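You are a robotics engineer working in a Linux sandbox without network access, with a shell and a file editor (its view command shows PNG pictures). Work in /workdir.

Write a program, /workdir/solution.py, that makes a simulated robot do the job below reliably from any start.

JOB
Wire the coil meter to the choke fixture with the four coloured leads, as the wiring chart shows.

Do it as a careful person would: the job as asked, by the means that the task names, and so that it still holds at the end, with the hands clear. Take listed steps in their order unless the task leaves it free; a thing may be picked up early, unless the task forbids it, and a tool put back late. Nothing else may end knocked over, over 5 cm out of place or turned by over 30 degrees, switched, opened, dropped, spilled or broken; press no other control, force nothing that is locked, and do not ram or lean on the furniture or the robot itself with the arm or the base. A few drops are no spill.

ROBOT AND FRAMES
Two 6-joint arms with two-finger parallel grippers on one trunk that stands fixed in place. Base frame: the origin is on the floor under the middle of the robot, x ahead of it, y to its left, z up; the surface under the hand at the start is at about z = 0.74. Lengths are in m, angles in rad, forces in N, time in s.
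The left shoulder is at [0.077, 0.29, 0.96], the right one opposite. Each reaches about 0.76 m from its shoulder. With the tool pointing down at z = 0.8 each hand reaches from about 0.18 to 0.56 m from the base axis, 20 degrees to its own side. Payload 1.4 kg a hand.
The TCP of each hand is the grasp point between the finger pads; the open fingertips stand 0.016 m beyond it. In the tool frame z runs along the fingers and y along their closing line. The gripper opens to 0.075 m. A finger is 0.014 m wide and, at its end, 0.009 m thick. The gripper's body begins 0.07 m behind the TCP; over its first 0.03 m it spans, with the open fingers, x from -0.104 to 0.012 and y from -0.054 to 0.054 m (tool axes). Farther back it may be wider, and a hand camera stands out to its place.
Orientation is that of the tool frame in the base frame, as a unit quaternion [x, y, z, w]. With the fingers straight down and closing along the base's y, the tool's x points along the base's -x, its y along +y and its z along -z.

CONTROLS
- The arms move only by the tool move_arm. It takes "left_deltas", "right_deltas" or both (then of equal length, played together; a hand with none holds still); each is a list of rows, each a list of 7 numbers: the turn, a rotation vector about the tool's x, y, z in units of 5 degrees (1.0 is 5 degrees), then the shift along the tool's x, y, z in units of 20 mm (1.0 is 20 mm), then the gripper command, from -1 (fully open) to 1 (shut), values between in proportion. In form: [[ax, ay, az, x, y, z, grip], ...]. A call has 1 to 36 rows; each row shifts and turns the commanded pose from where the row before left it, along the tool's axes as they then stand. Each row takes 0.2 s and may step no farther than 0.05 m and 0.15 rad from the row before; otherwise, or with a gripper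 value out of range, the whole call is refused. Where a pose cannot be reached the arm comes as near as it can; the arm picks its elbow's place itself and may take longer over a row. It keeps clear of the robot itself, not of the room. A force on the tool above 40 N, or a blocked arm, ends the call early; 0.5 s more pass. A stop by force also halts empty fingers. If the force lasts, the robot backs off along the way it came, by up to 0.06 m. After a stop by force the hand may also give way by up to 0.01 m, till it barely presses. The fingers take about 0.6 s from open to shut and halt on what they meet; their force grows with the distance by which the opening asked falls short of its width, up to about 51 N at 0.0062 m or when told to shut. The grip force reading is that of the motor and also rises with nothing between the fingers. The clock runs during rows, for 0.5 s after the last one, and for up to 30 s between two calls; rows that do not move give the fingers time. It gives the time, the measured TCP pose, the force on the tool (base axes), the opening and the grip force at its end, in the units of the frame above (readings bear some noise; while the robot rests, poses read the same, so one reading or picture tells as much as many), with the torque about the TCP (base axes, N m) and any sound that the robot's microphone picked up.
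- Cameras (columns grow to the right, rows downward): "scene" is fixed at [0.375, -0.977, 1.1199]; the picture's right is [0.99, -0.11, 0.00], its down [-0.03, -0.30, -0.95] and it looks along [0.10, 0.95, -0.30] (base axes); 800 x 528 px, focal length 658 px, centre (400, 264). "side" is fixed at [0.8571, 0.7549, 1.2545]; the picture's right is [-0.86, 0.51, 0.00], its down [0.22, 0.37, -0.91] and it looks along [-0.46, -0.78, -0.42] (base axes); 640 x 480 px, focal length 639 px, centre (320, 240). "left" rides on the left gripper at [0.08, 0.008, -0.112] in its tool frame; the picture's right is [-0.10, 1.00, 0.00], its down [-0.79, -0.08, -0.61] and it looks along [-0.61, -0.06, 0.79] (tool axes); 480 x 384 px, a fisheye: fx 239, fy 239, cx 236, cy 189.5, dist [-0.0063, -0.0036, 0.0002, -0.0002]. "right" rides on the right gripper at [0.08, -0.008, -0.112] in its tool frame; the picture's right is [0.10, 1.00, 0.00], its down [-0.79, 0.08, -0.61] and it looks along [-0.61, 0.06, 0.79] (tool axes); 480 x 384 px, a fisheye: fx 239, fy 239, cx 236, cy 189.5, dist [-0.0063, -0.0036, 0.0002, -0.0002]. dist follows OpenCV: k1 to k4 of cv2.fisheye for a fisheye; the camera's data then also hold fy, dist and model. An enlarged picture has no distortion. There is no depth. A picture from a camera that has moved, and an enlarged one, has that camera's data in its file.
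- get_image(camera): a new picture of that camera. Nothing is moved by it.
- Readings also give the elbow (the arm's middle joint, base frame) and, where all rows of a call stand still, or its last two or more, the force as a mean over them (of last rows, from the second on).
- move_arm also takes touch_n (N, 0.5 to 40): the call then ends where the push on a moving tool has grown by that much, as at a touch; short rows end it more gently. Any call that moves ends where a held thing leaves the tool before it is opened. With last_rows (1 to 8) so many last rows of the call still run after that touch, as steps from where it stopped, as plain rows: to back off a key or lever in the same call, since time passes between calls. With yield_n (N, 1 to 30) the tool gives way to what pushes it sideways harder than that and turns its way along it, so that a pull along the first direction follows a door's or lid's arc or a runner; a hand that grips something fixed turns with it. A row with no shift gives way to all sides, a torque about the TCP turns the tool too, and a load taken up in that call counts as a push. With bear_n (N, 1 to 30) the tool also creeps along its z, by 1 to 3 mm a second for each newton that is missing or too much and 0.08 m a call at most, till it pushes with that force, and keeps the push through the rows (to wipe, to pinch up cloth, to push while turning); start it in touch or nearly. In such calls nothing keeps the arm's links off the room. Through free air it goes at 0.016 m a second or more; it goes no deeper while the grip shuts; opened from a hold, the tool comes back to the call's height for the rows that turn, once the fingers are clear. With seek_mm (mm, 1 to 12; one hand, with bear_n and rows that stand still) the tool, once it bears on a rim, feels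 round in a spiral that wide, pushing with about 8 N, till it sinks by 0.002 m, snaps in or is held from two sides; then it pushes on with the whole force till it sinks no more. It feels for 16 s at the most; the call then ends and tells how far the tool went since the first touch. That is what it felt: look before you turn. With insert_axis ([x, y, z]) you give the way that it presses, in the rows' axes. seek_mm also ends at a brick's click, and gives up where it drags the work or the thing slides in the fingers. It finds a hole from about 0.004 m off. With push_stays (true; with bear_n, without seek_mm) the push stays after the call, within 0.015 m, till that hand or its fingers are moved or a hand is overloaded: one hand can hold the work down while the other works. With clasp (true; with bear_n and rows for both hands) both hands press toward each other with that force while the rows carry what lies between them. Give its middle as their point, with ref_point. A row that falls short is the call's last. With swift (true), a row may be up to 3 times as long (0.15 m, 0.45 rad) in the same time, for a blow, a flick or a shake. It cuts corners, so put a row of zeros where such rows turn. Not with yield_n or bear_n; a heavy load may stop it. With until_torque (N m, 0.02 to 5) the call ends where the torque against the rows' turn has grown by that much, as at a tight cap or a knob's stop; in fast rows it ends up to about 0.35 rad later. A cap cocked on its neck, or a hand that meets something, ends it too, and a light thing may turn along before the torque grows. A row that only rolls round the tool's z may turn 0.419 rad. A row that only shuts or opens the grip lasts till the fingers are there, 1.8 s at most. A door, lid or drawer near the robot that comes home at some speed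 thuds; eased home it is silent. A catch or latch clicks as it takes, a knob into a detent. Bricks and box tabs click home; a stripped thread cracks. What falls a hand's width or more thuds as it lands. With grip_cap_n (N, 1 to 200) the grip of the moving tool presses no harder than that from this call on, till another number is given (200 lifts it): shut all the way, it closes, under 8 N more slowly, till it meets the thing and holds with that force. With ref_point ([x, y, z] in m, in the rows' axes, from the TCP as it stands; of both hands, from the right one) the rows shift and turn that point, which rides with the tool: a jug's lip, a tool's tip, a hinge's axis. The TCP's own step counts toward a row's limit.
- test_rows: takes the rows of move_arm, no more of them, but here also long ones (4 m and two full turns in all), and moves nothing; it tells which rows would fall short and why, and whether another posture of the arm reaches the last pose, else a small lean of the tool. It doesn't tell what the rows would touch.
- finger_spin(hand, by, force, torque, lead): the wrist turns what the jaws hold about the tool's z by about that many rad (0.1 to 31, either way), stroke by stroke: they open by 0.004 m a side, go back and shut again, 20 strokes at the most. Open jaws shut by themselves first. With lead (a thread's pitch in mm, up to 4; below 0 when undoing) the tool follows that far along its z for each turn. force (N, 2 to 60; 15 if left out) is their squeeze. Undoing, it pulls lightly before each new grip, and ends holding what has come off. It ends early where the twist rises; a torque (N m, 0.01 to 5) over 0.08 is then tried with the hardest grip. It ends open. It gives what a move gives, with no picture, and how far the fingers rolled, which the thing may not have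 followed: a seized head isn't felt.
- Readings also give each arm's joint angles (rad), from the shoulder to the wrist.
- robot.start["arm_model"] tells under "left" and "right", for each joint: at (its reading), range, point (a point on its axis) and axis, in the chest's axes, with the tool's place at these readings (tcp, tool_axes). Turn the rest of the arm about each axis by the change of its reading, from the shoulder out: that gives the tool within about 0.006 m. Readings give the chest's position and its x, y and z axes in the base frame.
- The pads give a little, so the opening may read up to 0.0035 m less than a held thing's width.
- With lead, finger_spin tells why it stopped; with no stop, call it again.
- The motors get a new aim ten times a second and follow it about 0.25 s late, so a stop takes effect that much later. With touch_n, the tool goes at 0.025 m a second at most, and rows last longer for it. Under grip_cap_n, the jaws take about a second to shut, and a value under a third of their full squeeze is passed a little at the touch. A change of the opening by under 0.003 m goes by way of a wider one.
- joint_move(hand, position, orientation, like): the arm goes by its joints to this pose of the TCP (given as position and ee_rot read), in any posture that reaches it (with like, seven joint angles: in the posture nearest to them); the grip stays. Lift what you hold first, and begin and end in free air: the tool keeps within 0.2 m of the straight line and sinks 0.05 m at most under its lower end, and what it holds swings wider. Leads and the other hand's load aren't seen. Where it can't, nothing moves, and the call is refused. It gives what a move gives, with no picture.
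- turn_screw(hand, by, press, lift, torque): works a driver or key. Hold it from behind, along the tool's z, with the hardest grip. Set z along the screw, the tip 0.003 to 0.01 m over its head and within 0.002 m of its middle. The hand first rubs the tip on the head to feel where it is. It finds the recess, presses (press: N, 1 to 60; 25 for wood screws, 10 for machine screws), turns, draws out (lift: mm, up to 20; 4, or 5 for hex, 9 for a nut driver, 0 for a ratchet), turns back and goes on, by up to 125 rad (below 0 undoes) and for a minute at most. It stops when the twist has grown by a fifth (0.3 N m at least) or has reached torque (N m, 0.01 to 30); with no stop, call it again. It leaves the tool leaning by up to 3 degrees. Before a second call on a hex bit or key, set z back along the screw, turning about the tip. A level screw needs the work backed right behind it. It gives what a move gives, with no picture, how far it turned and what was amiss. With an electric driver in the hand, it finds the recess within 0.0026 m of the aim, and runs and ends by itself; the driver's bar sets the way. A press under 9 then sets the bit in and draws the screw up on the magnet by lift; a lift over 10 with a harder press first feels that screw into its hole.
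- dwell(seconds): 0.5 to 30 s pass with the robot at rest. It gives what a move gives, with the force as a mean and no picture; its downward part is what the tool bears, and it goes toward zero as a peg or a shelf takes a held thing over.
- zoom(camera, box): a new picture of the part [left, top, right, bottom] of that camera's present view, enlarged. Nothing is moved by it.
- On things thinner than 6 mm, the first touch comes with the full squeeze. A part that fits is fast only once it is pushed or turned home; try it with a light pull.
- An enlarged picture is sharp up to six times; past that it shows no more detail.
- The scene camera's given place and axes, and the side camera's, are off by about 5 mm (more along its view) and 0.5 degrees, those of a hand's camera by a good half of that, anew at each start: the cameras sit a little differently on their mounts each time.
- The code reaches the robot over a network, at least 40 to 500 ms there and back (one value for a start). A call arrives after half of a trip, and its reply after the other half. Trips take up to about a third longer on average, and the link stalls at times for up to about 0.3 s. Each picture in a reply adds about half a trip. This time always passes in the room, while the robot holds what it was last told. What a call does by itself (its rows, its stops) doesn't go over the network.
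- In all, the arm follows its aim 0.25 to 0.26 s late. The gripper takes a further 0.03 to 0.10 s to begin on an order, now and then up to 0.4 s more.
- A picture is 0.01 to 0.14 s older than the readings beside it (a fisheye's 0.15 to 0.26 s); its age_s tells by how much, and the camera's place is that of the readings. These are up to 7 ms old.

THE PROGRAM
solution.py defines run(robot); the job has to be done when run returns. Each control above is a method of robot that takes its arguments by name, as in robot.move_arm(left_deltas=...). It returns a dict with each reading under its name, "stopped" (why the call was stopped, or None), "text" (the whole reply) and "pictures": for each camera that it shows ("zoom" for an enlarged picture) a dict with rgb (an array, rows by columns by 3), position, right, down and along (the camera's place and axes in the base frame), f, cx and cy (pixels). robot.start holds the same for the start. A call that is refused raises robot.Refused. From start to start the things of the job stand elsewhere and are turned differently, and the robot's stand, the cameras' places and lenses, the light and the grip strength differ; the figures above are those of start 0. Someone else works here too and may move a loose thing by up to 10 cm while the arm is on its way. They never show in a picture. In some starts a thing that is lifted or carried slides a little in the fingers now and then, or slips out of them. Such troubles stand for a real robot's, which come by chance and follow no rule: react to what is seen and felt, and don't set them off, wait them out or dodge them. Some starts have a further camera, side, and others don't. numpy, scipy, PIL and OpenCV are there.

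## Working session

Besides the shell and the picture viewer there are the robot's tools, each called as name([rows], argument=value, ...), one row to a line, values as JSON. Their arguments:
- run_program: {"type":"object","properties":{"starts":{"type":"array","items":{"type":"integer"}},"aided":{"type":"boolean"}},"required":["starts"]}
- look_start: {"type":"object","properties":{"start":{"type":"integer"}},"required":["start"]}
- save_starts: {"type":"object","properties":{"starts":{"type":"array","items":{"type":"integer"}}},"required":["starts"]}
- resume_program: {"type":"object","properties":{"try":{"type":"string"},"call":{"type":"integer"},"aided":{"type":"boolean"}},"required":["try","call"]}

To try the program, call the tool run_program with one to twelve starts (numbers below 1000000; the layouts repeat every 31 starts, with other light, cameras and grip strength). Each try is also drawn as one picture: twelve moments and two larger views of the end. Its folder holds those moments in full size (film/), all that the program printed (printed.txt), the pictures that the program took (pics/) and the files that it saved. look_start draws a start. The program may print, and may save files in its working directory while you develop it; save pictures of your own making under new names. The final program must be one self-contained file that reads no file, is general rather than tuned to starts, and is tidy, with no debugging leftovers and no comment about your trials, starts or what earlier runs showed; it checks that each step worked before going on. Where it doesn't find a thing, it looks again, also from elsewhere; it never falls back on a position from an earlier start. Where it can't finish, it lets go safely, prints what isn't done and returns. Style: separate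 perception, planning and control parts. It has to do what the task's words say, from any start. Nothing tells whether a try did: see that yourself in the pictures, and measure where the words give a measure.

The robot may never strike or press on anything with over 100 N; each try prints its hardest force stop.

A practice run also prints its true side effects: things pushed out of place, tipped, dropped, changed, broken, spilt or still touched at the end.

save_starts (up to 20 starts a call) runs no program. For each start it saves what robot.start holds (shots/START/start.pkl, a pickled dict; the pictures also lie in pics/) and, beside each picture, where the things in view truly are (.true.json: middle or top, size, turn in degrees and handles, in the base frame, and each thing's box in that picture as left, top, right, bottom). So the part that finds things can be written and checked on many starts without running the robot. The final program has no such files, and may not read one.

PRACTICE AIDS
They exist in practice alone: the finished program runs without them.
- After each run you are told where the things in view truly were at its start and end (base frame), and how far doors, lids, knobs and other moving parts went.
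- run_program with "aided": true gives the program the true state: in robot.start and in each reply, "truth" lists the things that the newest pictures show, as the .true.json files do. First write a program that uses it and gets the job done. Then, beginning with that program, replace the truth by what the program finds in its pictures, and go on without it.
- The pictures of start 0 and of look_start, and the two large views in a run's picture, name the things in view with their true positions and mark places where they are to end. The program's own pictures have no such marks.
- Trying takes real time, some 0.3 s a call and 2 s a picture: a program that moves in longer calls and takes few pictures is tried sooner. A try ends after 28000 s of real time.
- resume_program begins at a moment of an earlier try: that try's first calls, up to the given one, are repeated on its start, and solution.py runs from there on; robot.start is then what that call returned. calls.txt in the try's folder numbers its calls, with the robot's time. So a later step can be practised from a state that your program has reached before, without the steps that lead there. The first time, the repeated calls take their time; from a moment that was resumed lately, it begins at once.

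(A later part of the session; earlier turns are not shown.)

View /workdir/tmp/a.png

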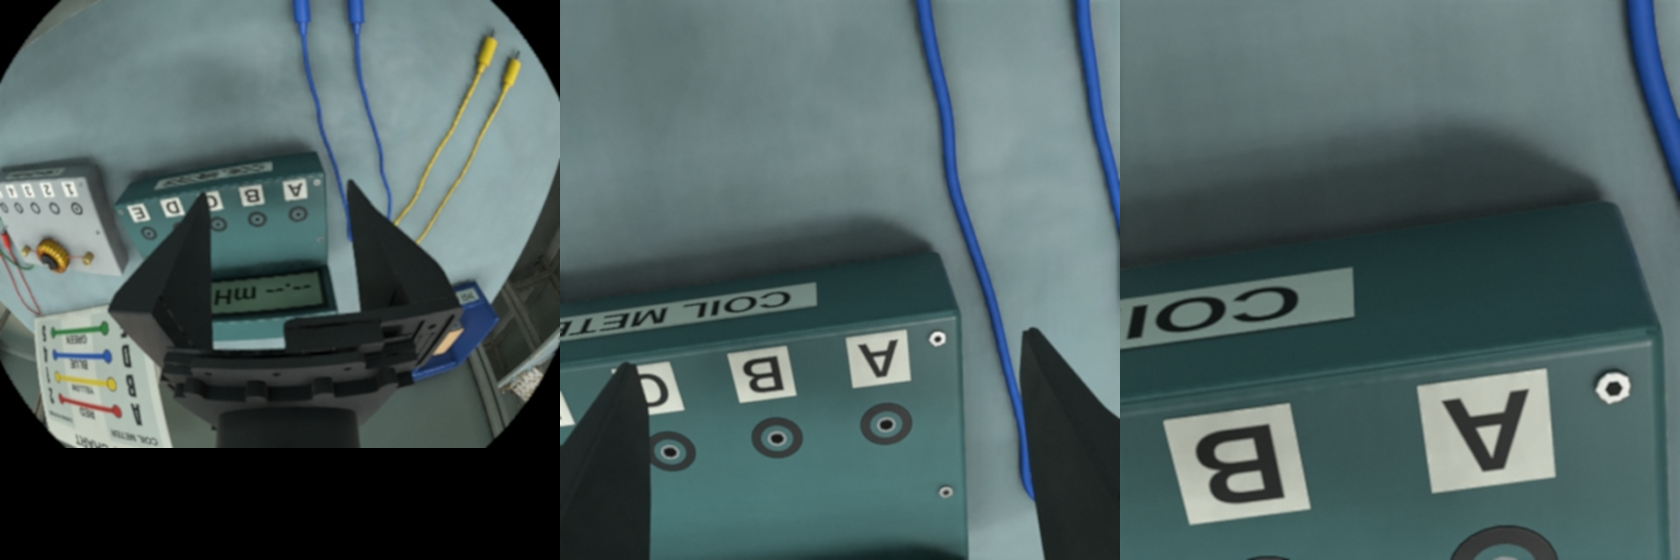

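View /workdir/tmp/b.png

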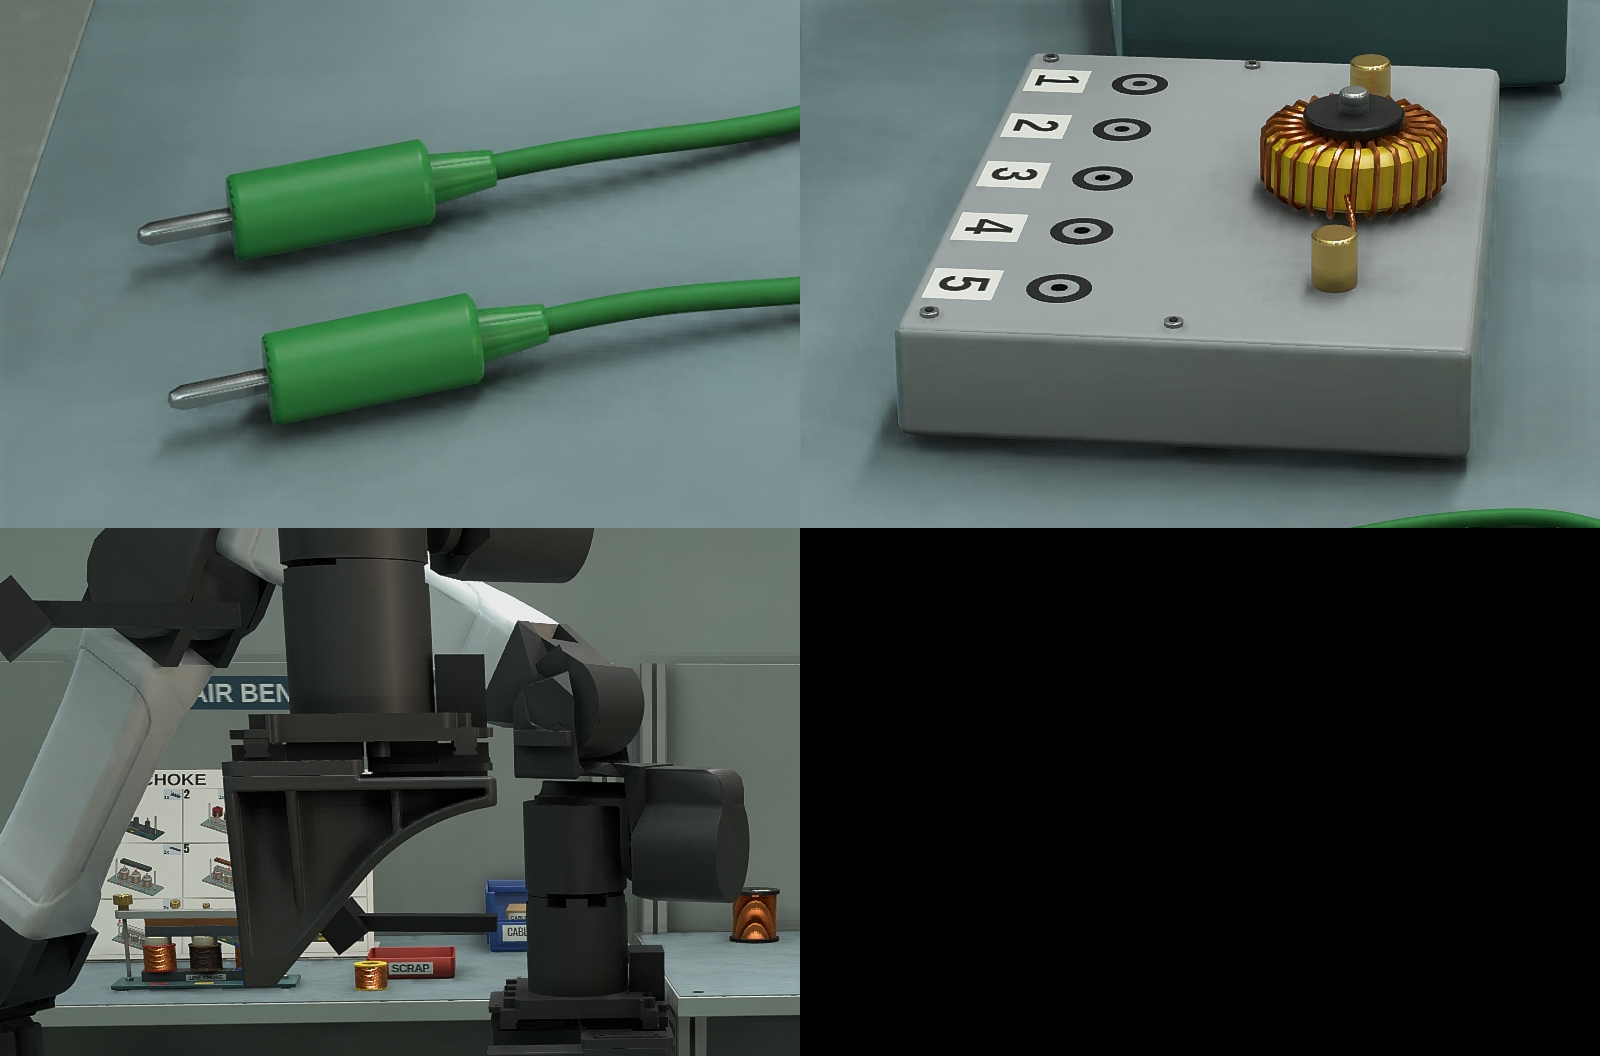

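```bash
cd /workdir; cat > tmp/kin.py <<'E'
import numpy as np, pickle
from scipy.spatial.transform import Rotation as Rot
def rotm(v):
    a=np.linalg.norm(v)
    if a<1e-12: return np.eye(3)
    x,y,z=v/a; K=np.array([[0,-z,y],[z,0,-x],[-y,x,0]])
    return np.eye(3)+np.sin(a)*K+(1-np.cos(a))*K@K
class Arm:
    def __init__(s,m,chest):
        idx=[i for i,r in enumerate(m['range']) if r[1]>r[0]]
        s.at=np.array(m['at'])[idx]; s.rng=np.array(m['range'])[idx]
        s.pt=np.array(m['point'])[idx]+chest; s.ax=np.array(m['axis'])[idx]; s.ax/=np.linalg.norm(s.ax,axis=1)[:,None]
        s.tcp=np.array(m['tcp'])+chest; s.R0=np.array(m['tool_axes']).T
    def fk(s,q,full=False):
        R=np.eye(3); t=np.zeros(3); P=[];A=[]
        for i in range(6):
            P.append(R@s.pt[i]+t); A.append(R@s.ax[i])
            Ri=rotm(s.ax[i]*(q[i]-s.at[i]))
            t=R@(s.pt[i]-Ri@s.pt[i])+t; R=R@Ri
        p=R@s.tcp+t; Rt=R@s.R0
        return (p,Rt,np.array(P),np.array(A)) if full else (p,Rt)
    def ik(s,p,R,q0,it=60):
        q=q0.copy()
        for k in range(it):
            pc,Rc,P,A=s.fk(q,True)
            e=np.r_[p-pc,0.3*Rot.from_matrix(R@Rc.T).as_rotvec()]
            if np.linalg.norm(e)<2e-4: return q,True
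            J=np.vstack([np.cross(A,pc-P).T,0.3*A.T])
            dq=J.T@np.linalg.solve(J@J.T+1e-4*np.eye(6),e)
            dq*=min(1,0.4/np.abs(dq).max())
            q=np.clip(q+dq,s.rng[:,0],s.rng[:,1])
        return q,False
def tool(az,tilt):
    # tilt>0: fingers lean away from the camera side
    return rotm(np.array([0,0,az]))@rotm(np.array([0,-tilt,0]))@np.diag([-1.,1,-1])
if __name__=='__main__':
    d=pickle.load(open('/workdir/shots/0/start.pkl','rb'))
    L=Arm(d['arm_model']['left'],np.array(d['chest position']))
    print(L.fk(np.array([0.445, 0.585, 1.496, 1.061, 1.571, 0.447])))
    p,R,P,A=L.fk(np.array([0,0,np.pi/2,0,np.pi/2,0]),True); print(p,R.round(3),P.round(4),A.round(3),sep='\n')
    print(tool(0,np.radians(60))[:,2])
    for name,tilt,z,azs in [('pick -30',-30,0.755,[0,-30,30]),('pick 0',0,0.757,[0]),('pick +25',25,0.757,[0]),('insert 60',60,0.81,[0,-30])]:
      for az in azs:
        print(name,'az',az)
        for x in np.arange(0.60,0.19,-0.05):
            s=''
            for y in np.arange(0.6,-0.41,-0.05):
                b=np.arctan2(0.3-y,x-0.06)
                q,ok=L.ik(np.array([x,y,z]),tool(np.radians(az),np.radians(tilt)),np.array([b,0.9,1.5,0.5,1.57,b*0.8]))
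                s+=' #' if ok else ' .'
            print(f'{x:.2f}',s)
E
python3 tmp/kin.py
```

```text
(array([0.38494853, 0.12387715, 0.87242102]), array([[-1.00000132e+00, -2.04129961e-03, -2.99770902e-04],
       [-2.03883838e-03,  1.00000010e+00,  4.55475787e-04],
       [ 3.01051845e-04,  4.52686536e-04, -1.00000270e+00]]))
[0.56529419 0.29990583 1.2398752 ]
[[-0. -0.  1.]
 [-0.  1.  0.]
 [-1. -0. -0.]]
[[0.06   0.2999 0.919 ]
 [0.08   0.2999 0.9599]
 [0.08   0.2999 1.2239]
 [0.325  0.2998 1.2839]
 [0.399  0.2999 1.3234]
 [0.4343 0.2999 1.2839]]
[[ 0.  0. -1.]
 [ 0.  1.  0.]
 [ 0.  1.  0.]
 [ 0.  1. -0.]
 [ 0. -0.  1.]
 [-1. -0.  0.]]
[ 0.8660254  0.        -0.5      ]
pick -30 az 0
0.60  . . . . . . . . . . . . . . . . . . . . .
0.55  . . . . . . . . . . . . . . . . . . . . .
0.50  . . . . . . . . . . . . . . . . . . . . .
0.45  . . . . . . . . . . . . . . . . . . . . .
0.40  . . . . # # # # # . . . . . . . . . . . .
0.35  . # # # # # # # # # # # . . . . . . . . .
0.30  # # # # # # # # # # # # # . . . . . . . .
0.25  # # # # # # # # # # # # # # # . . . . . .
0.20  # # # # # # # # # # # # # # # . . . . . .
pick -30 az -30
0.60  . . . . . . . . . . . . . . . . . . . . .
0.55  . . . . . . . . . . . . . . . . . . . . .
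0.50  . . . . . . . . . . . . . . . . . . . . .
0.45  . . . . . . . . . . . . . . . . . . . . .
0.40  # # # # # # # # # . . . . . . . . . . . .
0.35  # # # # # # # # # # # . . . . . . . . . .
0.30  # # # # # # # # # # # # . . . . . . . . .
0.25  # # # # # # # # # # # # # . . . . . . . .
0.20  # # # # # # # # # # # # # # . . . . . . .
pick -30 az 30
0.60  . . . . . . . . . . . . . . . . . . . . .
0.55  . . . . . . . . . . . . . . . . . . . . .
0.50  . . . . . . . . . . . . . . . . . . . . .
0.45  . . . . . . . . . . . . . . . . . . . . .
0.40  . . . . # # # # # # # # # . . . . . . . .
0.35  . . # # # # # # # # # # # # # . . . . . .
0.30  . # # # # # # # # # # # # # # # . . . . .
0.25  # # # # # # # # # # # # # # # # # . . . .
0.20  # # # # # # # # # # # # # # # # # . . . .
pick 0 az 0
0.60  . . . . . . . . . . . . . . . . . . . . .
0.55  . . . . . . # . . . . . . . . . . . . . .
0.50  . . # # # # # # # # # . . . . . . . . . .
0.45  # # # # # # # # # # # # # . . . . . . . .
0.40  # # # # # # # # # # # # # # . . . . . . .
0.35  # # # # # # # # # # # # # # # . . . . . .
0.30  # # # # # # # # # # # # # # # # . . . . .
0.25  # # # # # # # # # # # # # # # # . . . . .
0.20  # # # # # # # # # # # # # # # # # . . . .
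pick +25 az 0
0.60  . . # # # # # # # # # . . . . . . . . . .
0.55  # # # # # # # # # # # # # . . . . . . . .
0.50  # # # # # # # # # # # # # # . . . . . . .
0.45  # # # # # # # # # # # # # # # . . . . . .
0.40  # # # # # # # # # # # # # # # # . . . . .
0.35  # # # # # # # # # # # # # # # # . . . . .
0.30  # # # # # # # # # # # # # # # # # . . . .
0.25  # # # # # # # # # # # # # # # # # . . . .
0.20  # # # # # . . . # # # # # # # # # . . . .
insert 60 az 0
0.60  # # # # # # # # # # # # # # # . . . . . .
0.55  # # # # # # # # # # # # # # # # . . . . .
0.50  # # # # # # # # # # # # # # # # . . . . .
0.45  # # # # # # # # # # # # # # # # # . . . .
0.40  # # # # # # # # # # # # # # # # # . . . .
0.35  # # # # # # . # # # # # # # # # # . . . .
0.30  # # # # . . . . . # # # # # # # # . . . .
0.25  # # # # . . . . . # # # # # # # # . . . .
0.20  # # # # . . . . . # # # # # # # # . . . .
insert 60 az -30
0.60  # # # # # # # # # # # # # # # # . . . . .
0.55  # # # # # # # # # # # # # # # # # . . . .
0.50  # # # # # # # # # # # # # # # # # # . . .
0.45  # # # # # # # # # # # # # # # # # # . . .
0.40  # # # # # # # # # # # # # # # # # # # . .
0.35  # # # # # # # # # # # # # # # # # # # . .
0.30  # # # # # # . . . . # # # # # # # # # . .
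0.25  . # # # # # . . . . . # # # # # # # # . .
0.20  . . . . . # . . . . . # # # # # # # # . .
```

```bash
cd /workdir; cat > tmp/cam.py <<'E'
import numpy as np, json, cv2
class Cam:
    def __init__(s,d,rgb=None):
        s.p=np.array(d['position'],float); R=np.array([d['right'],d['down'],d['along']],float).T
        u,_,v=np.linalg.svd(R); s.R=u@v
        s.f=d['f']; s.fy=d.get('fy',s.f); s.c=np.array([d['cx'],d['cy']]); s.k=np.array(d['dist']) if d.get('model')=='fisheye' else None
        s.rgb=rgb if rgb is not None else d.get('rgb')
    def project(s,P):
        X=(np.asarray(P)-s.p)@s.R
        if s.k is None: n=X[...,:2]/np.maximum(X[...,2:],1e-6)
        else:
            r=np.linalg.norm(X[...,:2],axis=-1,keepdims=True)+1e-12; t=np.arctan2(r,X[...,2:]); t2=t*t
            n=X[...,:2]/r*t*(1+t2*(s.k[0]+t2*(s.k[1]+t2*(s.k[2]+t2*s.k[3]))))
        return n*[s.f,s.fy]+s.c
    def ray(s,uv):
        n=(np.asarray(uv,float)-s.c)/[s.f,s.fy]
        if s.k is None: d=np.concatenate([n,np.ones_like(n[...,:1])],-1)
        else:
            r=np.linalg.norm(n,axis=-1,keepdims=True)+1e-12; t=r.copy()
            for _ in range(5):
                t2=t*t; t=r/(1+t2*(s.k[0]+t2*(s.k[1]+t2*(s.k[2]+t2*s.k[3]))))
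            d=np.concatenate([n/r*np.sin(t),np.cos(t)],-1)
        d=d/np.linalg.norm(d,axis=-1,keepdims=True)
        return d@s.R.T
    def onz(s,uv,z):
        d=s.ray(uv); return s.p+d*((z-s.p[2])/d[...,2:])
def load(base):
    return Cam(json.load(open(base+'.json')),cv2.imread(base+'.png')[:,:,::-1].copy())
def rect(c,o,U,V,w,h,res):
    a,b=np.meshgrid((np.arange(w)-w/2+.5)*res,(np.arange(h)-h/2+.5)*res)
    uv=(c.project(o+a[...,None]*U+b[...,None]*V)-0.5).astype(np.float32)
    return cv2.remap(c.rgb,uv[...,0],uv[...,1],cv2.INTER_LINEAR)
E
python3 - <<'E'
import sys; sys.path.insert(0,'/workdir/tmp')
from cam import *
c=load('/workdir/runs/003_start0/pics/010_zoom')
print(c.onz(np.array([[100,430],[668,457]]),0.74))
for z in (0.765,0.768,0.77,0.772):
    P=c.onz(np.array([[96,328],[672,352],[700,70],[232,54]]),z); print(z,P.round(4)[:,:2].tolist(),np.linalg.norm(P-np.roll(P,1,0),axis=1).round(4), P.mean(0).round(4))
    S=c.onz(np.array([[339.5,84],[322,129],[302.5,178],[281.5,231],[259,288]]),z); print(np.linalg.norm(np.diff(S,axis=0),axis=1).round(4))
y=np.radians(-101); U=np.array([np.cos(y),np.sin(y),0]); V=np.array([np.sin(y),-np.cos(y),0])
im=rect(c,np.array([0.437,-0.172,0.768]),U,V,1100,900,0.0002)
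cv2.imwrite('/workdir/tmp/a.png',im[:,:,::-1])
E
```

```text
[[ 0.3464569  -0.23269867  0.74      ]
 [ 0.49014284 -0.2630802   0.74      ]]
0.765 [[0.3463, -0.2244], [0.4922, -0.2544], [0.5318, -0.0563], [0.3855, -0.0261]] [0.2022 0.1489 0.202  0.1494] [ 0.4389 -0.1403  0.765 ]
[0.0376 0.0379 0.0379 0.0376]
0.768 [[0.3465, -0.2308], [0.4912, -0.2605], [0.5305, -0.0641], [0.3854, -0.0341]] [0.2005 0.1477 0.2003 0.1481] [ 0.4384 -0.1474  0.768 ]
[0.0373 0.0376 0.0376 0.0372]
0.77 [[0.3467, -0.235], [0.4905, -0.2645], [0.5296, -0.0693], [0.3853, -0.0395]] [0.1994 0.1468 0.1991 0.1473] [ 0.438  -0.1521  0.77  ]
[0.037  0.0374 0.0374 0.037 ]
0.772 [[0.3468, -0.2393], [0.4898, -0.2686], [0.5287, -0.0745], [0.3853, -0.0448]] [0.1982 0.146  0.198  0.1464] [ 0.4377 -0.1568  0.772 ]
[0.0368 0.0372 0.0372 0.0368]
```

View /workdir/tmp/a.png

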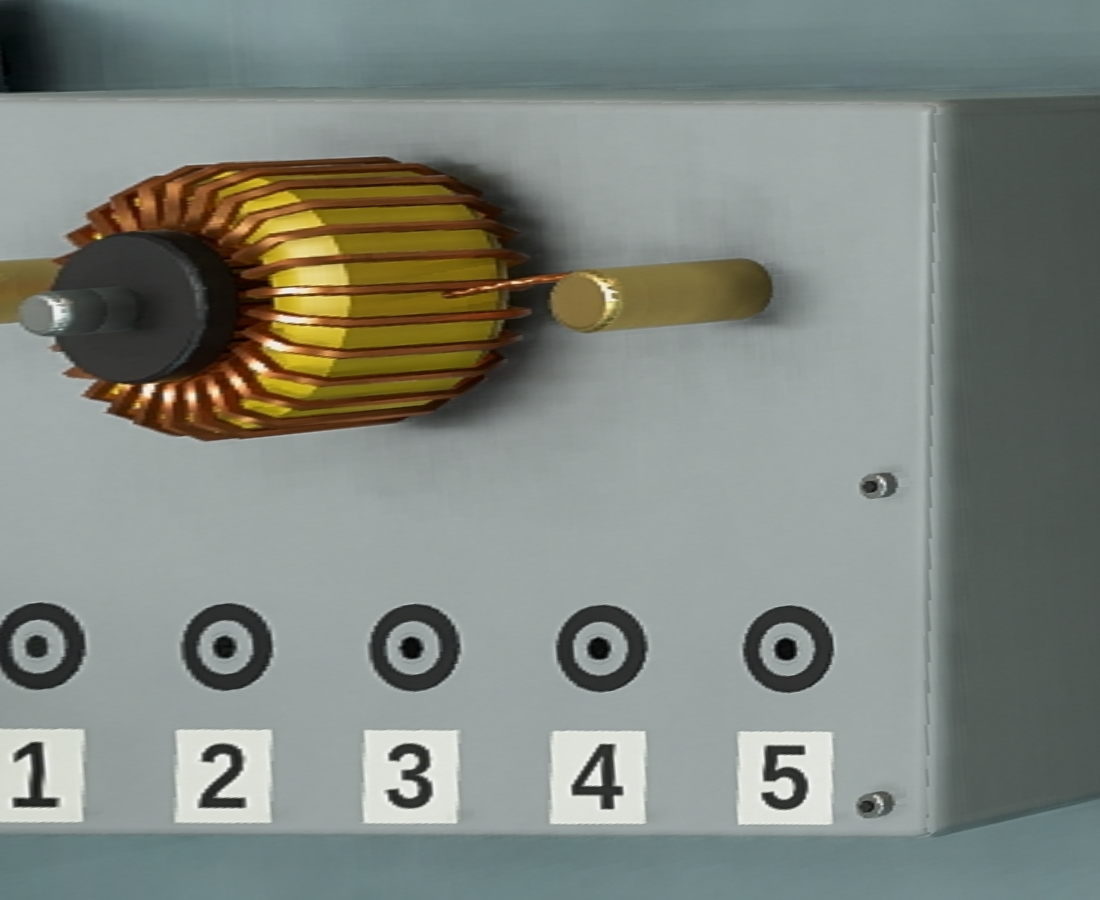

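```bash
cd /workdir; cat > tmp/base.py <<'E'
import numpy as np, time, pickle, sys
sys.path.insert(0,'/workdir/tmp')
from scipy.spatial.transform import Rotation as Rot
from kin import *
from cam import *
np.set_printoptions(precision=4,suppress=True,linewidth=200)
LOG=[]
class Hand:
    def __init__(s,robot,side):
        s.robot=robot; s.side=side; s.read(robot.start); s.cp=s.p.copy(); s.cR=s.R.copy(); s.grip=-1.0
    def read(s,r):
        s.r=r; s.p=np.array(r[s.side+'_position']); s.R=Rot.from_quat(r[s.side+'_ee_rot']).as_matrix(); s.q=np.array(r[s.side+'_joint angles'])
        s.w=r[s.side+'_grip_width']; s.F=np.array(r[s.side+'_force'])
    def rows(s,p,R,step=0.03,turn=0.12,n=1):
        rv=Rot.from_matrix(s.cR.T@R).as_rotvec(); n=max(n,int(np.ceil(max(np.linalg.norm(p-s.cp)/step,np.linalg.norm(rv)/turn))))
        out=[]; d=(p-s.cp)/n; Rc=s.cR
        for i in range(n):
            out.append([*(rv/n/np.radians(5)),*(Rc.T@d/0.02),s.grip]); Rc=Rc@rotm(rv/n)
        return [[float(x) for x in r] for r in out]
    def go(s,p,R=None,step=0.03,turn=0.12,n=1,tag='',still=0,**kw):
        R=s.cR if R is None else R; p=np.array(p,float); t=time.time()
        rows=s.rows(p,R,step,turn,n)+[[0,0,0,0,0,0,s.grip]]*still
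        r=s.robot.move_arm(**{s.side+'_deltas':rows},**kw); s.read(r); s.cp=p; s.cR=R
        print(f'{tag} clk {r["clock"]} p',s.p,'err mm',((s.p-p)*1000).round(1),'deg',np.degrees(Rot.from_matrix(s.R@R.T).as_rotvec()).round(1),'F',s.F,'w',s.w,r[s.side+'_gripper_force'],'q',s.q[[0,1,3,4,5,6]],r['stopped'],f'{time.time()-t:.1f}s',flush=True)
        if r['stopped'] or kw: print('    TEXT',[l for l in r['text'].split('\n') if not l.startswith(('left_','right_','chest','clock'))])
        return r
    def width(s,w): s.grip=float(np.clip(1-2*w/0.075,-1,1))
    def pic(s,box=None,tag=''):
        r=s.robot.get_image(camera=s.side) if box is None else s.robot.zoom(camera=s.side,box=box)
        LOG.append((tag,s.side,s.p,s.R,s.q,s.w,r)); pickle.dump(LOG,open('log.pkl','wb'))
        return r
def truth(r,name): return [t for t in r['truth'] if t['name']==name]
E
cat > solution.py <<'E'
import sys; sys.path.insert(0,'/workdir/tmp')
from base import *
def run(robot):
    T=robot.start; H=Hand(robot,'left')
    t=min(truth(T,'blue plug'),key=lambda t:t['centre'][0]); c=np.array(t['centre']); az=np.radians(t['yaw']+90)
    m=truth(T,'coil meter')[0]
    R=tool(az,np.radians(-30)); H.width(0.035)
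    g=c+0.004*np.array([np.cos(az),np.sin(az),0])
    H.go(g-0.008*R[:,2]+[0,0,0.07],R,tag='above')
    H.pic(tag='above'); H.pic([156,110,316,270],tag='above')
    for k in range(4): H.go(H.cp+[0,0.001,0],tag='+y')
    for k in range(4): H.go(H.cp+[0,-0.001,0],tag='-y')
    H.go(g-0.008*R[:,2]+[0,0,0.02],R,tag='low')
    H.go(H.cp+[*(H.cp-H.p)[:2],0],tag='fix')
    H.pic([176,130,296,250],tag='low')
    H.go(H.cp+[0,0,-0.035],tag='touch',step=0.004,touch_n=4)
    H.cp=H.p.copy(); H.cR=H.R.copy()
    H.go(H.cp,tag='zero')
    H.pic([176,130,296,250],tag='touch')
    H.go(H.cp+[0,0,0.002],tag='up')
    H.grip=1.0; H.go(H.cp,tag='close',still=1)
    r=H.pic([176,130,296,250],tag='closed'); print(truth(r,'blue plug'))
    H.go(H.cp+[0,0,0.12],tag='lift')
    r=H.pic([176,130,296,250],tag='lifted'); print(truth(r,'blue plug'))
    S=np.array([m['centre'][0]-0.036,m['centre'][1]-0.0365,0.785])
    R=tool(0,np.radians(60))
    H.go(S+[-0.01,0,0.075],R,tag='hover')
    r=H.pic(tag='hover'); print(truth(r,'blue plug'))
    r=H.pic([116,70,356,310],tag='hover')
    robot.get_image(camera='scene'); robot.get_image(camera='side')
    H.go(S+[-0.007,0,0.048],R,tag='hover2')
    r=H.pic([116,70,356,310],tag='hover2'); print(truth(r,'blue plug'))
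    r=H.pic([186,110,286,210],tag='hover2')
E
```

```text
(no output)
```

run_program(starts=[0,2,21], aided=true)

```text
start 0: the program ran to its end; ended at 31 s after 30 calls; force stops 0; side effects: none; picture: runs/004_start0/film.png
truly, at the start (base frame, m): red lead middle [0.575, -0.437, 0.743]; red plug middle [0.453, -0.343, 0.746], turned -119.0 degrees; red plug middle [0.431, -0.381, 0.746], turned -119.0 degrees; yellow lead middle [0.461, 0.307, 0.743]; yellow plug middle [0.329, 0.387, 0.746], turned -113.0 degrees; yellow plug middle [0.312, 0.347, 0.746], turned -113.0 degrees; blue lead middle [0.432, 0.202, 0.743]; blue plug middle [0.282, 0.206, 0.746], turned -93.0 degrees; blue plug middle [0.28, 0.162, 0.746], turned -93.0 degrees; green lead middle [0.425, -0.363, 0.745]; green plug middle [0.274, -0.381, 0.746], turned -75.0 degrees; green plug middle [0.285, -0.424, 0.746], turned -75.0 degrees; coil meter middle [0.487, 0.065, 0.794], turned -90.0 degrees; choke fixture middle [0.437, -0.172, 0.771], turned -101.0 degrees
truly, at the end (base frame, m): red lead middle [0.575, -0.437, 0.743]; red plug middle [0.453, -0.343, 0.746], turned -119.0 degrees; red plug middle [0.431, -0.381, 0.746], turned -119.0 degrees; yellow lead middle [0.461, 0.307, 0.743]; yellow plug middle [0.329, 0.387, 0.746], turned -113.0 degrees; yellow plug middle [0.312, 0.347, 0.746], turned -113.0 degrees; blue lead middle [0.432, 0.202, 0.743]; blue plug middle [0.282, 0.206, 0.746], turned -93.0 degrees; blue plug middle [0.28, 0.163, 0.746], turned -93.0 degrees; green lead middle [0.425, -0.363, 0.745]; green plug middle [0.274, -0.381, 0.746], turned -75.0 degrees; green plug middle [0.285, -0.424, 0.746], turned -75.0 degrees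; coil meter middle [0.487, 0.065, 0.794], turned -90.0 degrees; choke fixture middle [0.437, -0.172, 0.771], turned -101.0 degrees; wiring chart middle [0.744, -0.289, 0.873], turned -78.0 degrees
 on the tool changed by as much as was asked; the commanded pose now lies on the row's line, as far along as the tool got 2.6s
    TEXT ["left joints allow a turn about the tool's z of: [2.443, -1.745]", "stopped in row 3 (left hand): the force on the tool changed by as much as was asked; the commanded pose now lies on the row's line, as far along as the tool got"]
zero clk 17.0 p [0.2876 0.1623 0.7695] err mm [-0.5  0.   0. ] deg [ 0.1  0.1 -0.1] F [0.8 0.8 0.1] w 0.0353 0.0 q [0.394 0.89  1.656 1.091 1.407 0.297] None 3.0s
up clk 18.6 p [0.2867 0.1627 0.77  ] err mm [-1.4  0.4 -1.5] deg [ 0.1  0.2 -0.1] F [ 0.7  0.4 -0.7] w 0.0353 0.0 q [0.394 0.888 1.66  1.091 1.407 0.298] None 1.9s
close clk 20.1 p [0.2854 0.1621 0.7713] err mm [-2.7 -0.2 -0.2] deg [0.  0.6 0. ] F [-0.1  0.2 -0.4] w 0.0 39.4 q [0.396 0.888 1.658 1.1   1.405 0.298] None 2.7s
[{'name': 'blue plug', 'centre': [0.282, 0.206, 0.746], 'size': [0.013, 0.013, 0.052], 'yaw': -93.0, 'tilt': 90, 'foot_top_z': [0.74, 0.753]}, {'name': 'blue plug', 'centre': [0.28, 0.163, 0.746], 'size': [0.013, 0.013, 0.052], 'yaw': -93.0, 'tilt': 90, 'foot_top_z': [0.74, 0.753]}]
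lift clk 22.2 p [0.2848 0.1626 0.8891] err mm [-3.3  0.3 -2.4] deg [ 0.2  0.8 -0.1] F [-0.8  0.  -2. ] w 0.0 39.1 q [0.394 0.646 1.557 1.447 1.405 0.298] None 3.1s
[{'name': 'blue plug', 'centre': [0.282, 0.206, 0.746], 'size': [0.013, 0.013, 0.052], 'yaw': -93.0, 'tilt': 90, 'foot_top_z': [0.74, 0.753]}, {'name': 'blue plug', 'centre': [0.28, 0.163, 0.746], 'size': [0.013, 0.013, 0.052], 'yaw': -93.0, 'tilt': 90, 'foot_top_z': [0.74, 0.753]}]
hover clk 26.4 p [0.4396 0.0275 0.8627] err mm [-1.4 -1.   2.7] deg [-0.7  0.7  0.1] F [ 1.3 -0.9  0.8] w 0.0 39.5 q [ 0.808  0.428  2.107 -0.258  2.238  0.499] None 4.2s
[{'name': 'blue plug', 'centre': [0.282, 0.206, 0.746], 'size': [0.013, 0.013, 0.052], 'yaw': -93.0, 'tilt': 90, 'foot_top_z': [0.74, 0.753]}, {'name': 'blue plug', 'centre': [0.28, 0.163, 0.746], 'size': [0.013, 0.013, 0.052], 'yaw': -93.0, 'tilt': 90, 'foot_top_z': [0.74, 0.753]}]
hover2 clk 29.6 p [0.4421 0.0264 0.8349] err mm [-1.9 -2.1  1.9] deg [-0.4  0.7  0. ] F [-1.6  0.9  1.3] w 0.0 39.4 q [ 0.806  0.513  2.119 -0.356  2.239  0.494] None 1.5s
[{'name': 'blue plug', 'centre': [0.282, 0.206, 0.746], 'size': [0.013, 0.013, 0.052], 'yaw': -93.0, 'tilt': 90, 'foot_top_z': [0.74, 0.753]}, {'name': 'blue plug', 'centre': [0.28, 0.163, 0.746], 'size': [0.013, 0.013, 0.052], 'yaw': -93.0, 'tilt': 90, 'foot_top_z': [0.74, 0.753]}]

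start 2: the program ran to its end; ended at 26 s after 30 calls; force stops 0; side effects: cm blue lead a is still touched; picture: runs/004_start2/film.png
truly, at the start (base frame, m): red lead middle [0.395, -0.214, 0.743]; red plug middle [0.262, -0.137, 0.746], turned -95.0 degrees; red plug middle [0.258, -0.181, 0.746], turned -95.0 degrees; yellow lead middle [0.459, 0.512, 0.743]; yellow plug middle [0.306, 0.493, 0.746], turned -75.0 degrees; yellow plug middle [0.318, 0.45, 0.746], turned -75.0 degrees; blue lead middle [0.415, 0.35, 0.743]; blue plug middle [0.262, 0.367, 0.746], turned -88.0 degrees; blue plug middle [0.263, 0.323, 0.746], turned -88.0 degrees; green lead middle [0.489, -0.43, 0.743]; green plug middle [0.345, -0.374, 0.746], turned -103.0 degrees; green plug middle [0.335, -0.417, 0.746], turned -103.0 degrees; choke fixture middle [0.395, -0.07, 0.771], turned -91.0 degrees; coil meter middle [0.438, 0.165, 0.794], turned -90.0 degrees
truly, at the end (base frame, m): red lead middle [0.395, -0.214, 0.743]; red plug middle [0.262, -0.137, 0.746], turned -95.0 degrees; red plug middle [0.258, -0.181, 0.746], turned -95.0 degrees; yellow lead middle [0.459, 0.512, 0.743]; yellow plug middle [0.306, 0.493, 0.746], turned -75.0 degrees; yellow plug middle [0.318, 0.45, 0.746], turned -75.0 degrees; blue lead middle [0.431, 0.246, 0.796]; blue plug middle [0.409, 0.13, 0.822], turned -92.0 degrees; blue plug middle [0.262, 0.317, 0.747], turned -108.0 degrees; green lead middle [0.489, -0.43, 0.743]; green plug middle [0.345, -0.374, 0.746], turned -103.0 degrees; green plug middle [0.335, -0.417, 0.746], turned -103.0 degrees; coil meter middle [0.438, 0.165, 0.794], turned -90.0 degrees; choke fixture middle [0.395, -0.07, 0.771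], turned -91.0 degrees; wiring chart middle [0.698, -0.148, 0.873], turned -78.0 degrees
as much as was asked; the commanded pose now lies on the row's line, as far along as the tool got 2.6s
    TEXT ["left joints allow a turn about the tool's z of: [1.92, -2.269]", "stopped in row 6 (left hand): the force on the tool changed by as much as was asked; the commanded pose now lies on the row's line, as far along as the tool got"]
zero clk 15.1 p [0.2686 0.3669 0.7616] err mm [0. 0. 0.] deg [0. 0. 0.] F [-0.8  0.5  0.2] w 0.0351 0.0 q [-0.213  0.813  1.871  0.974  1.658 -0.155] None 1.2s
up clk 16.3 p [0.2686 0.3667 0.7617] err mm [ 0.  -0.2 -1.9] deg [0. 0. 0.] F [ 0.8  0.1 -0.7] w 0.0351 0.1 q [-0.211  0.813  1.871  0.976  1.658 -0.155] None 2.1s
close clk 17.6 p [0.2686 0.3666 0.7617] err mm [ 0.  -0.3 -1.9] deg [0. 0. 0.] F [-0.6 -0.4 -0.4] w 0.0106 55.7 q [-0.211  0.813  1.871  0.976  1.66  -0.155] None 3.0s
[{'name': 'blue plug', 'centre': [0.261, 0.367, 0.747], 'size': [0.013, 0.013, 0.052], 'yaw': -93.0, 'tilt': 90, 'foot_top_z': [0.74, 0.753]}, {'name': 'blue plug', 'centre': [0.263, 0.323, 0.746], 'size': [0.013, 0.013, 0.052], 'yaw': -88.0, 'tilt': 90, 'foot_top_z': [0.74, 0.753]}]
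lift clk 19.4 p [0.2688 0.3663 0.8799] err mm [ 0.2 -0.6 -3.7] deg [-0.   0.3 -0.1] F [-1.1  0.  -1. ] w 0.0106 56.1 q [-0.209  0.532  1.784  1.347  1.658 -0.154] None 4.6s
[{'name': 'blue plug', 'centre': [0.261, 0.367, 0.865], 'size': [0.013, 0.013, 0.052], 'yaw': -93.0, 'tilt': 90, 'foot_top_z': [0.858, 0.871]}, {'name': 'blue plug', 'centre': [0.262, 0.32, 0.747], 'size': [0.013, 0.013, 0.052], 'yaw': -91.0, 'tilt': 90, 'foot_top_z': [0.738, 0.755]}]
hover clk 23.1 p [0.393  0.1282 0.8601] err mm [ 1.  -0.3  0.1] deg [-0.3  0.3  0.3] F [-0.4 -0.6  1.3] w 0.0106 56.1 q [ 0.682  0.129  2.567 -0.478  2.149  0.398] None 9.3s
[{'name': 'blue plug', 'centre': [0.406, 0.131, 0.85], 'size': [0.013, 0.013, 0.052], 'yaw': -91.0, 'tilt': 5, 'foot_top_z': [0.823, 0.877]}, {'name': 'blue plug', 'centre': [0.262, 0.316, 0.747], 'size': [0.013, 0.013, 0.052], 'yaw': -107.0, 'tilt': 90, 'foot_top_z': [0.738, 0.755]}]
hover2 clk 25.3 p [0.3963 0.128  0.8322] err mm [ 1.3 -0.5 -0.8] deg [-0.1  0.1  0.4] F [-0.1 -1.9  1.5] w 0.0106 56.0 q [ 0.677  0.258  2.588 -0.634  2.149  0.389] None 2.9s
[{'name': 'blue plug', 'centre': [0.409, 0.13, 0.822], 'size': [0.013, 0.013, 0.052], 'yaw': -92.0, 'tilt': 5, 'foot_top_z': [0.796, 0.849]}, {'name': 'blue plug', 'centre': [0.262, 0.317, 0.747], 'size': [0.013, 0.013, 0.052], 'yaw': -108.0, 'tilt': 90, 'foot_top_z': [0.738, 0.756]}]

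start 21: the program ran to its end; ended at 28 s after 30 calls; force stops 0; side effects: cm blue lead a is still touched; picture: runs/004_start21/film.png
truly, at the start (base frame, m): red lead middle [0.444, -0.245, 0.743]; red plug middle [0.304, -0.188, 0.746], turned -96.0 degrees; red plug middle [0.3, -0.232, 0.746], turned -96.0 degrees; yellow lead middle [0.523, 0.432, 0.743]; yellow plug middle [0.376, 0.462, 0.746], turned -72.0 degrees; yellow plug middle [0.389, 0.42, 0.746], turned -72.0 degrees; blue lead middle [0.447, 0.311, 0.743]; blue plug middle [0.293, 0.326, 0.746], turned -88.0 degrees; blue plug middle [0.295, 0.283, 0.746], turned -88.0 degrees; green lead middle [0.477, -0.396, 0.743]; green plug middle [0.325, -0.37, 0.746], turned -91.0 degrees; green plug middle [0.324, -0.414, 0.746], turned -91.0 degrees; coil meter middle [0.438, 0.165, 0.794], turned -90.0 degrees; choke fixture middle [0.434, -0.077, 0.771], turned -96.0 degrees; wiring chart middle [0.646, -0.142, 0.873], turned -89.0 degrees
truly, at the end (base frame, m): red lead middle [0.444, -0.245, 0.743]; red plug middle [0.304, -0.188, 0.746], turned -96.0 degrees; red plug middle [0.3, -0.232, 0.746], turned -96.0 degrees; yellow lead middle [0.523, 0.432, 0.743]; yellow plug middle [0.376, 0.462, 0.746], turned -72.0 degrees; yellow plug middle [0.389, 0.42, 0.746], turned -72.0 degrees; blue lead middle [0.446, 0.246, 0.811]; blue plug middle [0.408, 0.127, 0.828], turned -90.0 degrees; blue plug middle [0.293, 0.276, 0.747], turned -95.0 degrees; green lead middle [0.477, -0.396, 0.743]; green plug middle [0.325, -0.37, 0.746], turned -91.0 degrees; green plug middle [0.324, -0.414, 0.746], turned -91.0 degrees; coil meter middle [0.438, 0.165, 0.794],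 turned -90.0 degrees; choke fixture middle [0.434, -0.077, 0.771], turned -96.0 degrees; wiring chart middle [0.646, -0.142, 0.873], turned -89.0 degrees
y as much as was asked; the commanded pose now lies on the row's line, as far along as the tool got 2.7s
    TEXT ["left joints allow a turn about the tool's z of: [2.094, -2.094]", "stopped in row 5 (left hand): the force on the tool changed by as much as was asked; the commanded pose now lies on the row's line, as far along as the tool got"]
zero clk 16.0 p [0.3011 0.3266 0.7625] err mm [0. 0. 0.] deg [0. 0. 0.] F [0.7 0.6 0.7] w 0.0349 0.1 q [-0.086  0.878  1.726  1.058  1.593 -0.045] None 1.2s
up clk 17.4 p [0.2983 0.3263 0.7628] err mm [-2.8 -0.3 -1.7] deg [-0.1  0.3  0. ] F [ 0.6 -0.8 -0.8] w 0.0349 0.0 q [-0.086  0.873  1.738  1.056  1.593 -0.045] None 1.9s
close clk 18.8 p [0.2983 0.3263 0.7629] err mm [-2.8 -0.3 -1.6] deg [-0.1  0.4  0. ] F [-0.5  0.1 -0.8] w 0.0113 50.8 q [-0.086  0.874  1.737  1.058  1.593 -0.045] None 3.7s
[{'name': 'blue plug', 'centre': [0.293, 0.328, 0.747], 'size': [0.013, 0.013, 0.052], 'yaw': -88.0, 'tilt': 90, 'foot_top_z': [0.74, 0.753]}, {'name': 'blue plug', 'centre': [0.295, 0.283, 0.746], 'size': [0.013, 0.013, 0.052], 'yaw': -88.0, 'tilt': 90, 'foot_top_z': [0.74, 0.753]}]
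lift clk 20.8 p [0.3003 0.3259 0.8804] err mm [-0.8 -0.7 -4.1] deg [0.  0.5 0.1] F [-0.8  1.1 -0.6] w 0.0113 51.5 q [-0.084  0.62   1.639  1.41   1.593 -0.042] None 4.9s
[{'name': 'blue plug', 'centre': [0.295, 0.328, 0.864], 'size': [0.013, 0.013, 0.052], 'yaw': -88.0, 'tilt': 90, 'foot_top_z': [0.857, 0.87]}, {'name': 'blue plug', 'centre': [0.295, 0.28, 0.747], 'size': [0.013, 0.013, 0.052], 'yaw': -89.0, 'tilt': 90, 'foot_top_z': [0.738, 0.755]}]
hover clk 24.8 p [0.3912 0.128  0.8584] err mm [-0.8 -0.5 -1.6] deg [0.  0.6 0.4] F [0.5 0.9 0.8] w 0.0113 50.9 q [ 0.688  0.131  2.567 -0.473  2.154  0.4  ] None 10.2s
[{'name': 'blue plug', 'centre': [0.405, 0.129, 0.855], 'size': [0.013, 0.013, 0.052], 'yaw': -90.0, 'tilt': 1, 'foot_top_z': [0.829, 0.881]}, {'name': 'blue plug', 'centre': [0.293, 0.275, 0.747], 'size': [0.013, 0.013, 0.052], 'yaw': -95.0, 'tilt': 90, 'foot_top_z': [0.738, 0.755]}]
hover2 clk 27.4 p [0.3944 0.1275 0.831 ] err mm [-0.6 -1.  -2. ] deg [0.2 0.5 0.4] F [ 0.2 -1.5  1. ] w 0.0113 50.6 q [ 0.682  0.258  2.587 -0.621  2.154  0.394] None 3.2s
[{'name': 'blue plug', 'centre': [0.408, 0.127, 0.828], 'size': [0.013, 0.013, 0.052], 'yaw': -90.0, 'tilt': 1, 'foot_top_z': [0.802, 0.854]}, {'name': 'blue plug', 'centre': [0.293, 0.276, 0.747], 'size': [0.013, 0.013, 0.052], 'yaw': -95.0, 'tilt': 90, 'foot_top_z': [0.738, 0.756]}]
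```

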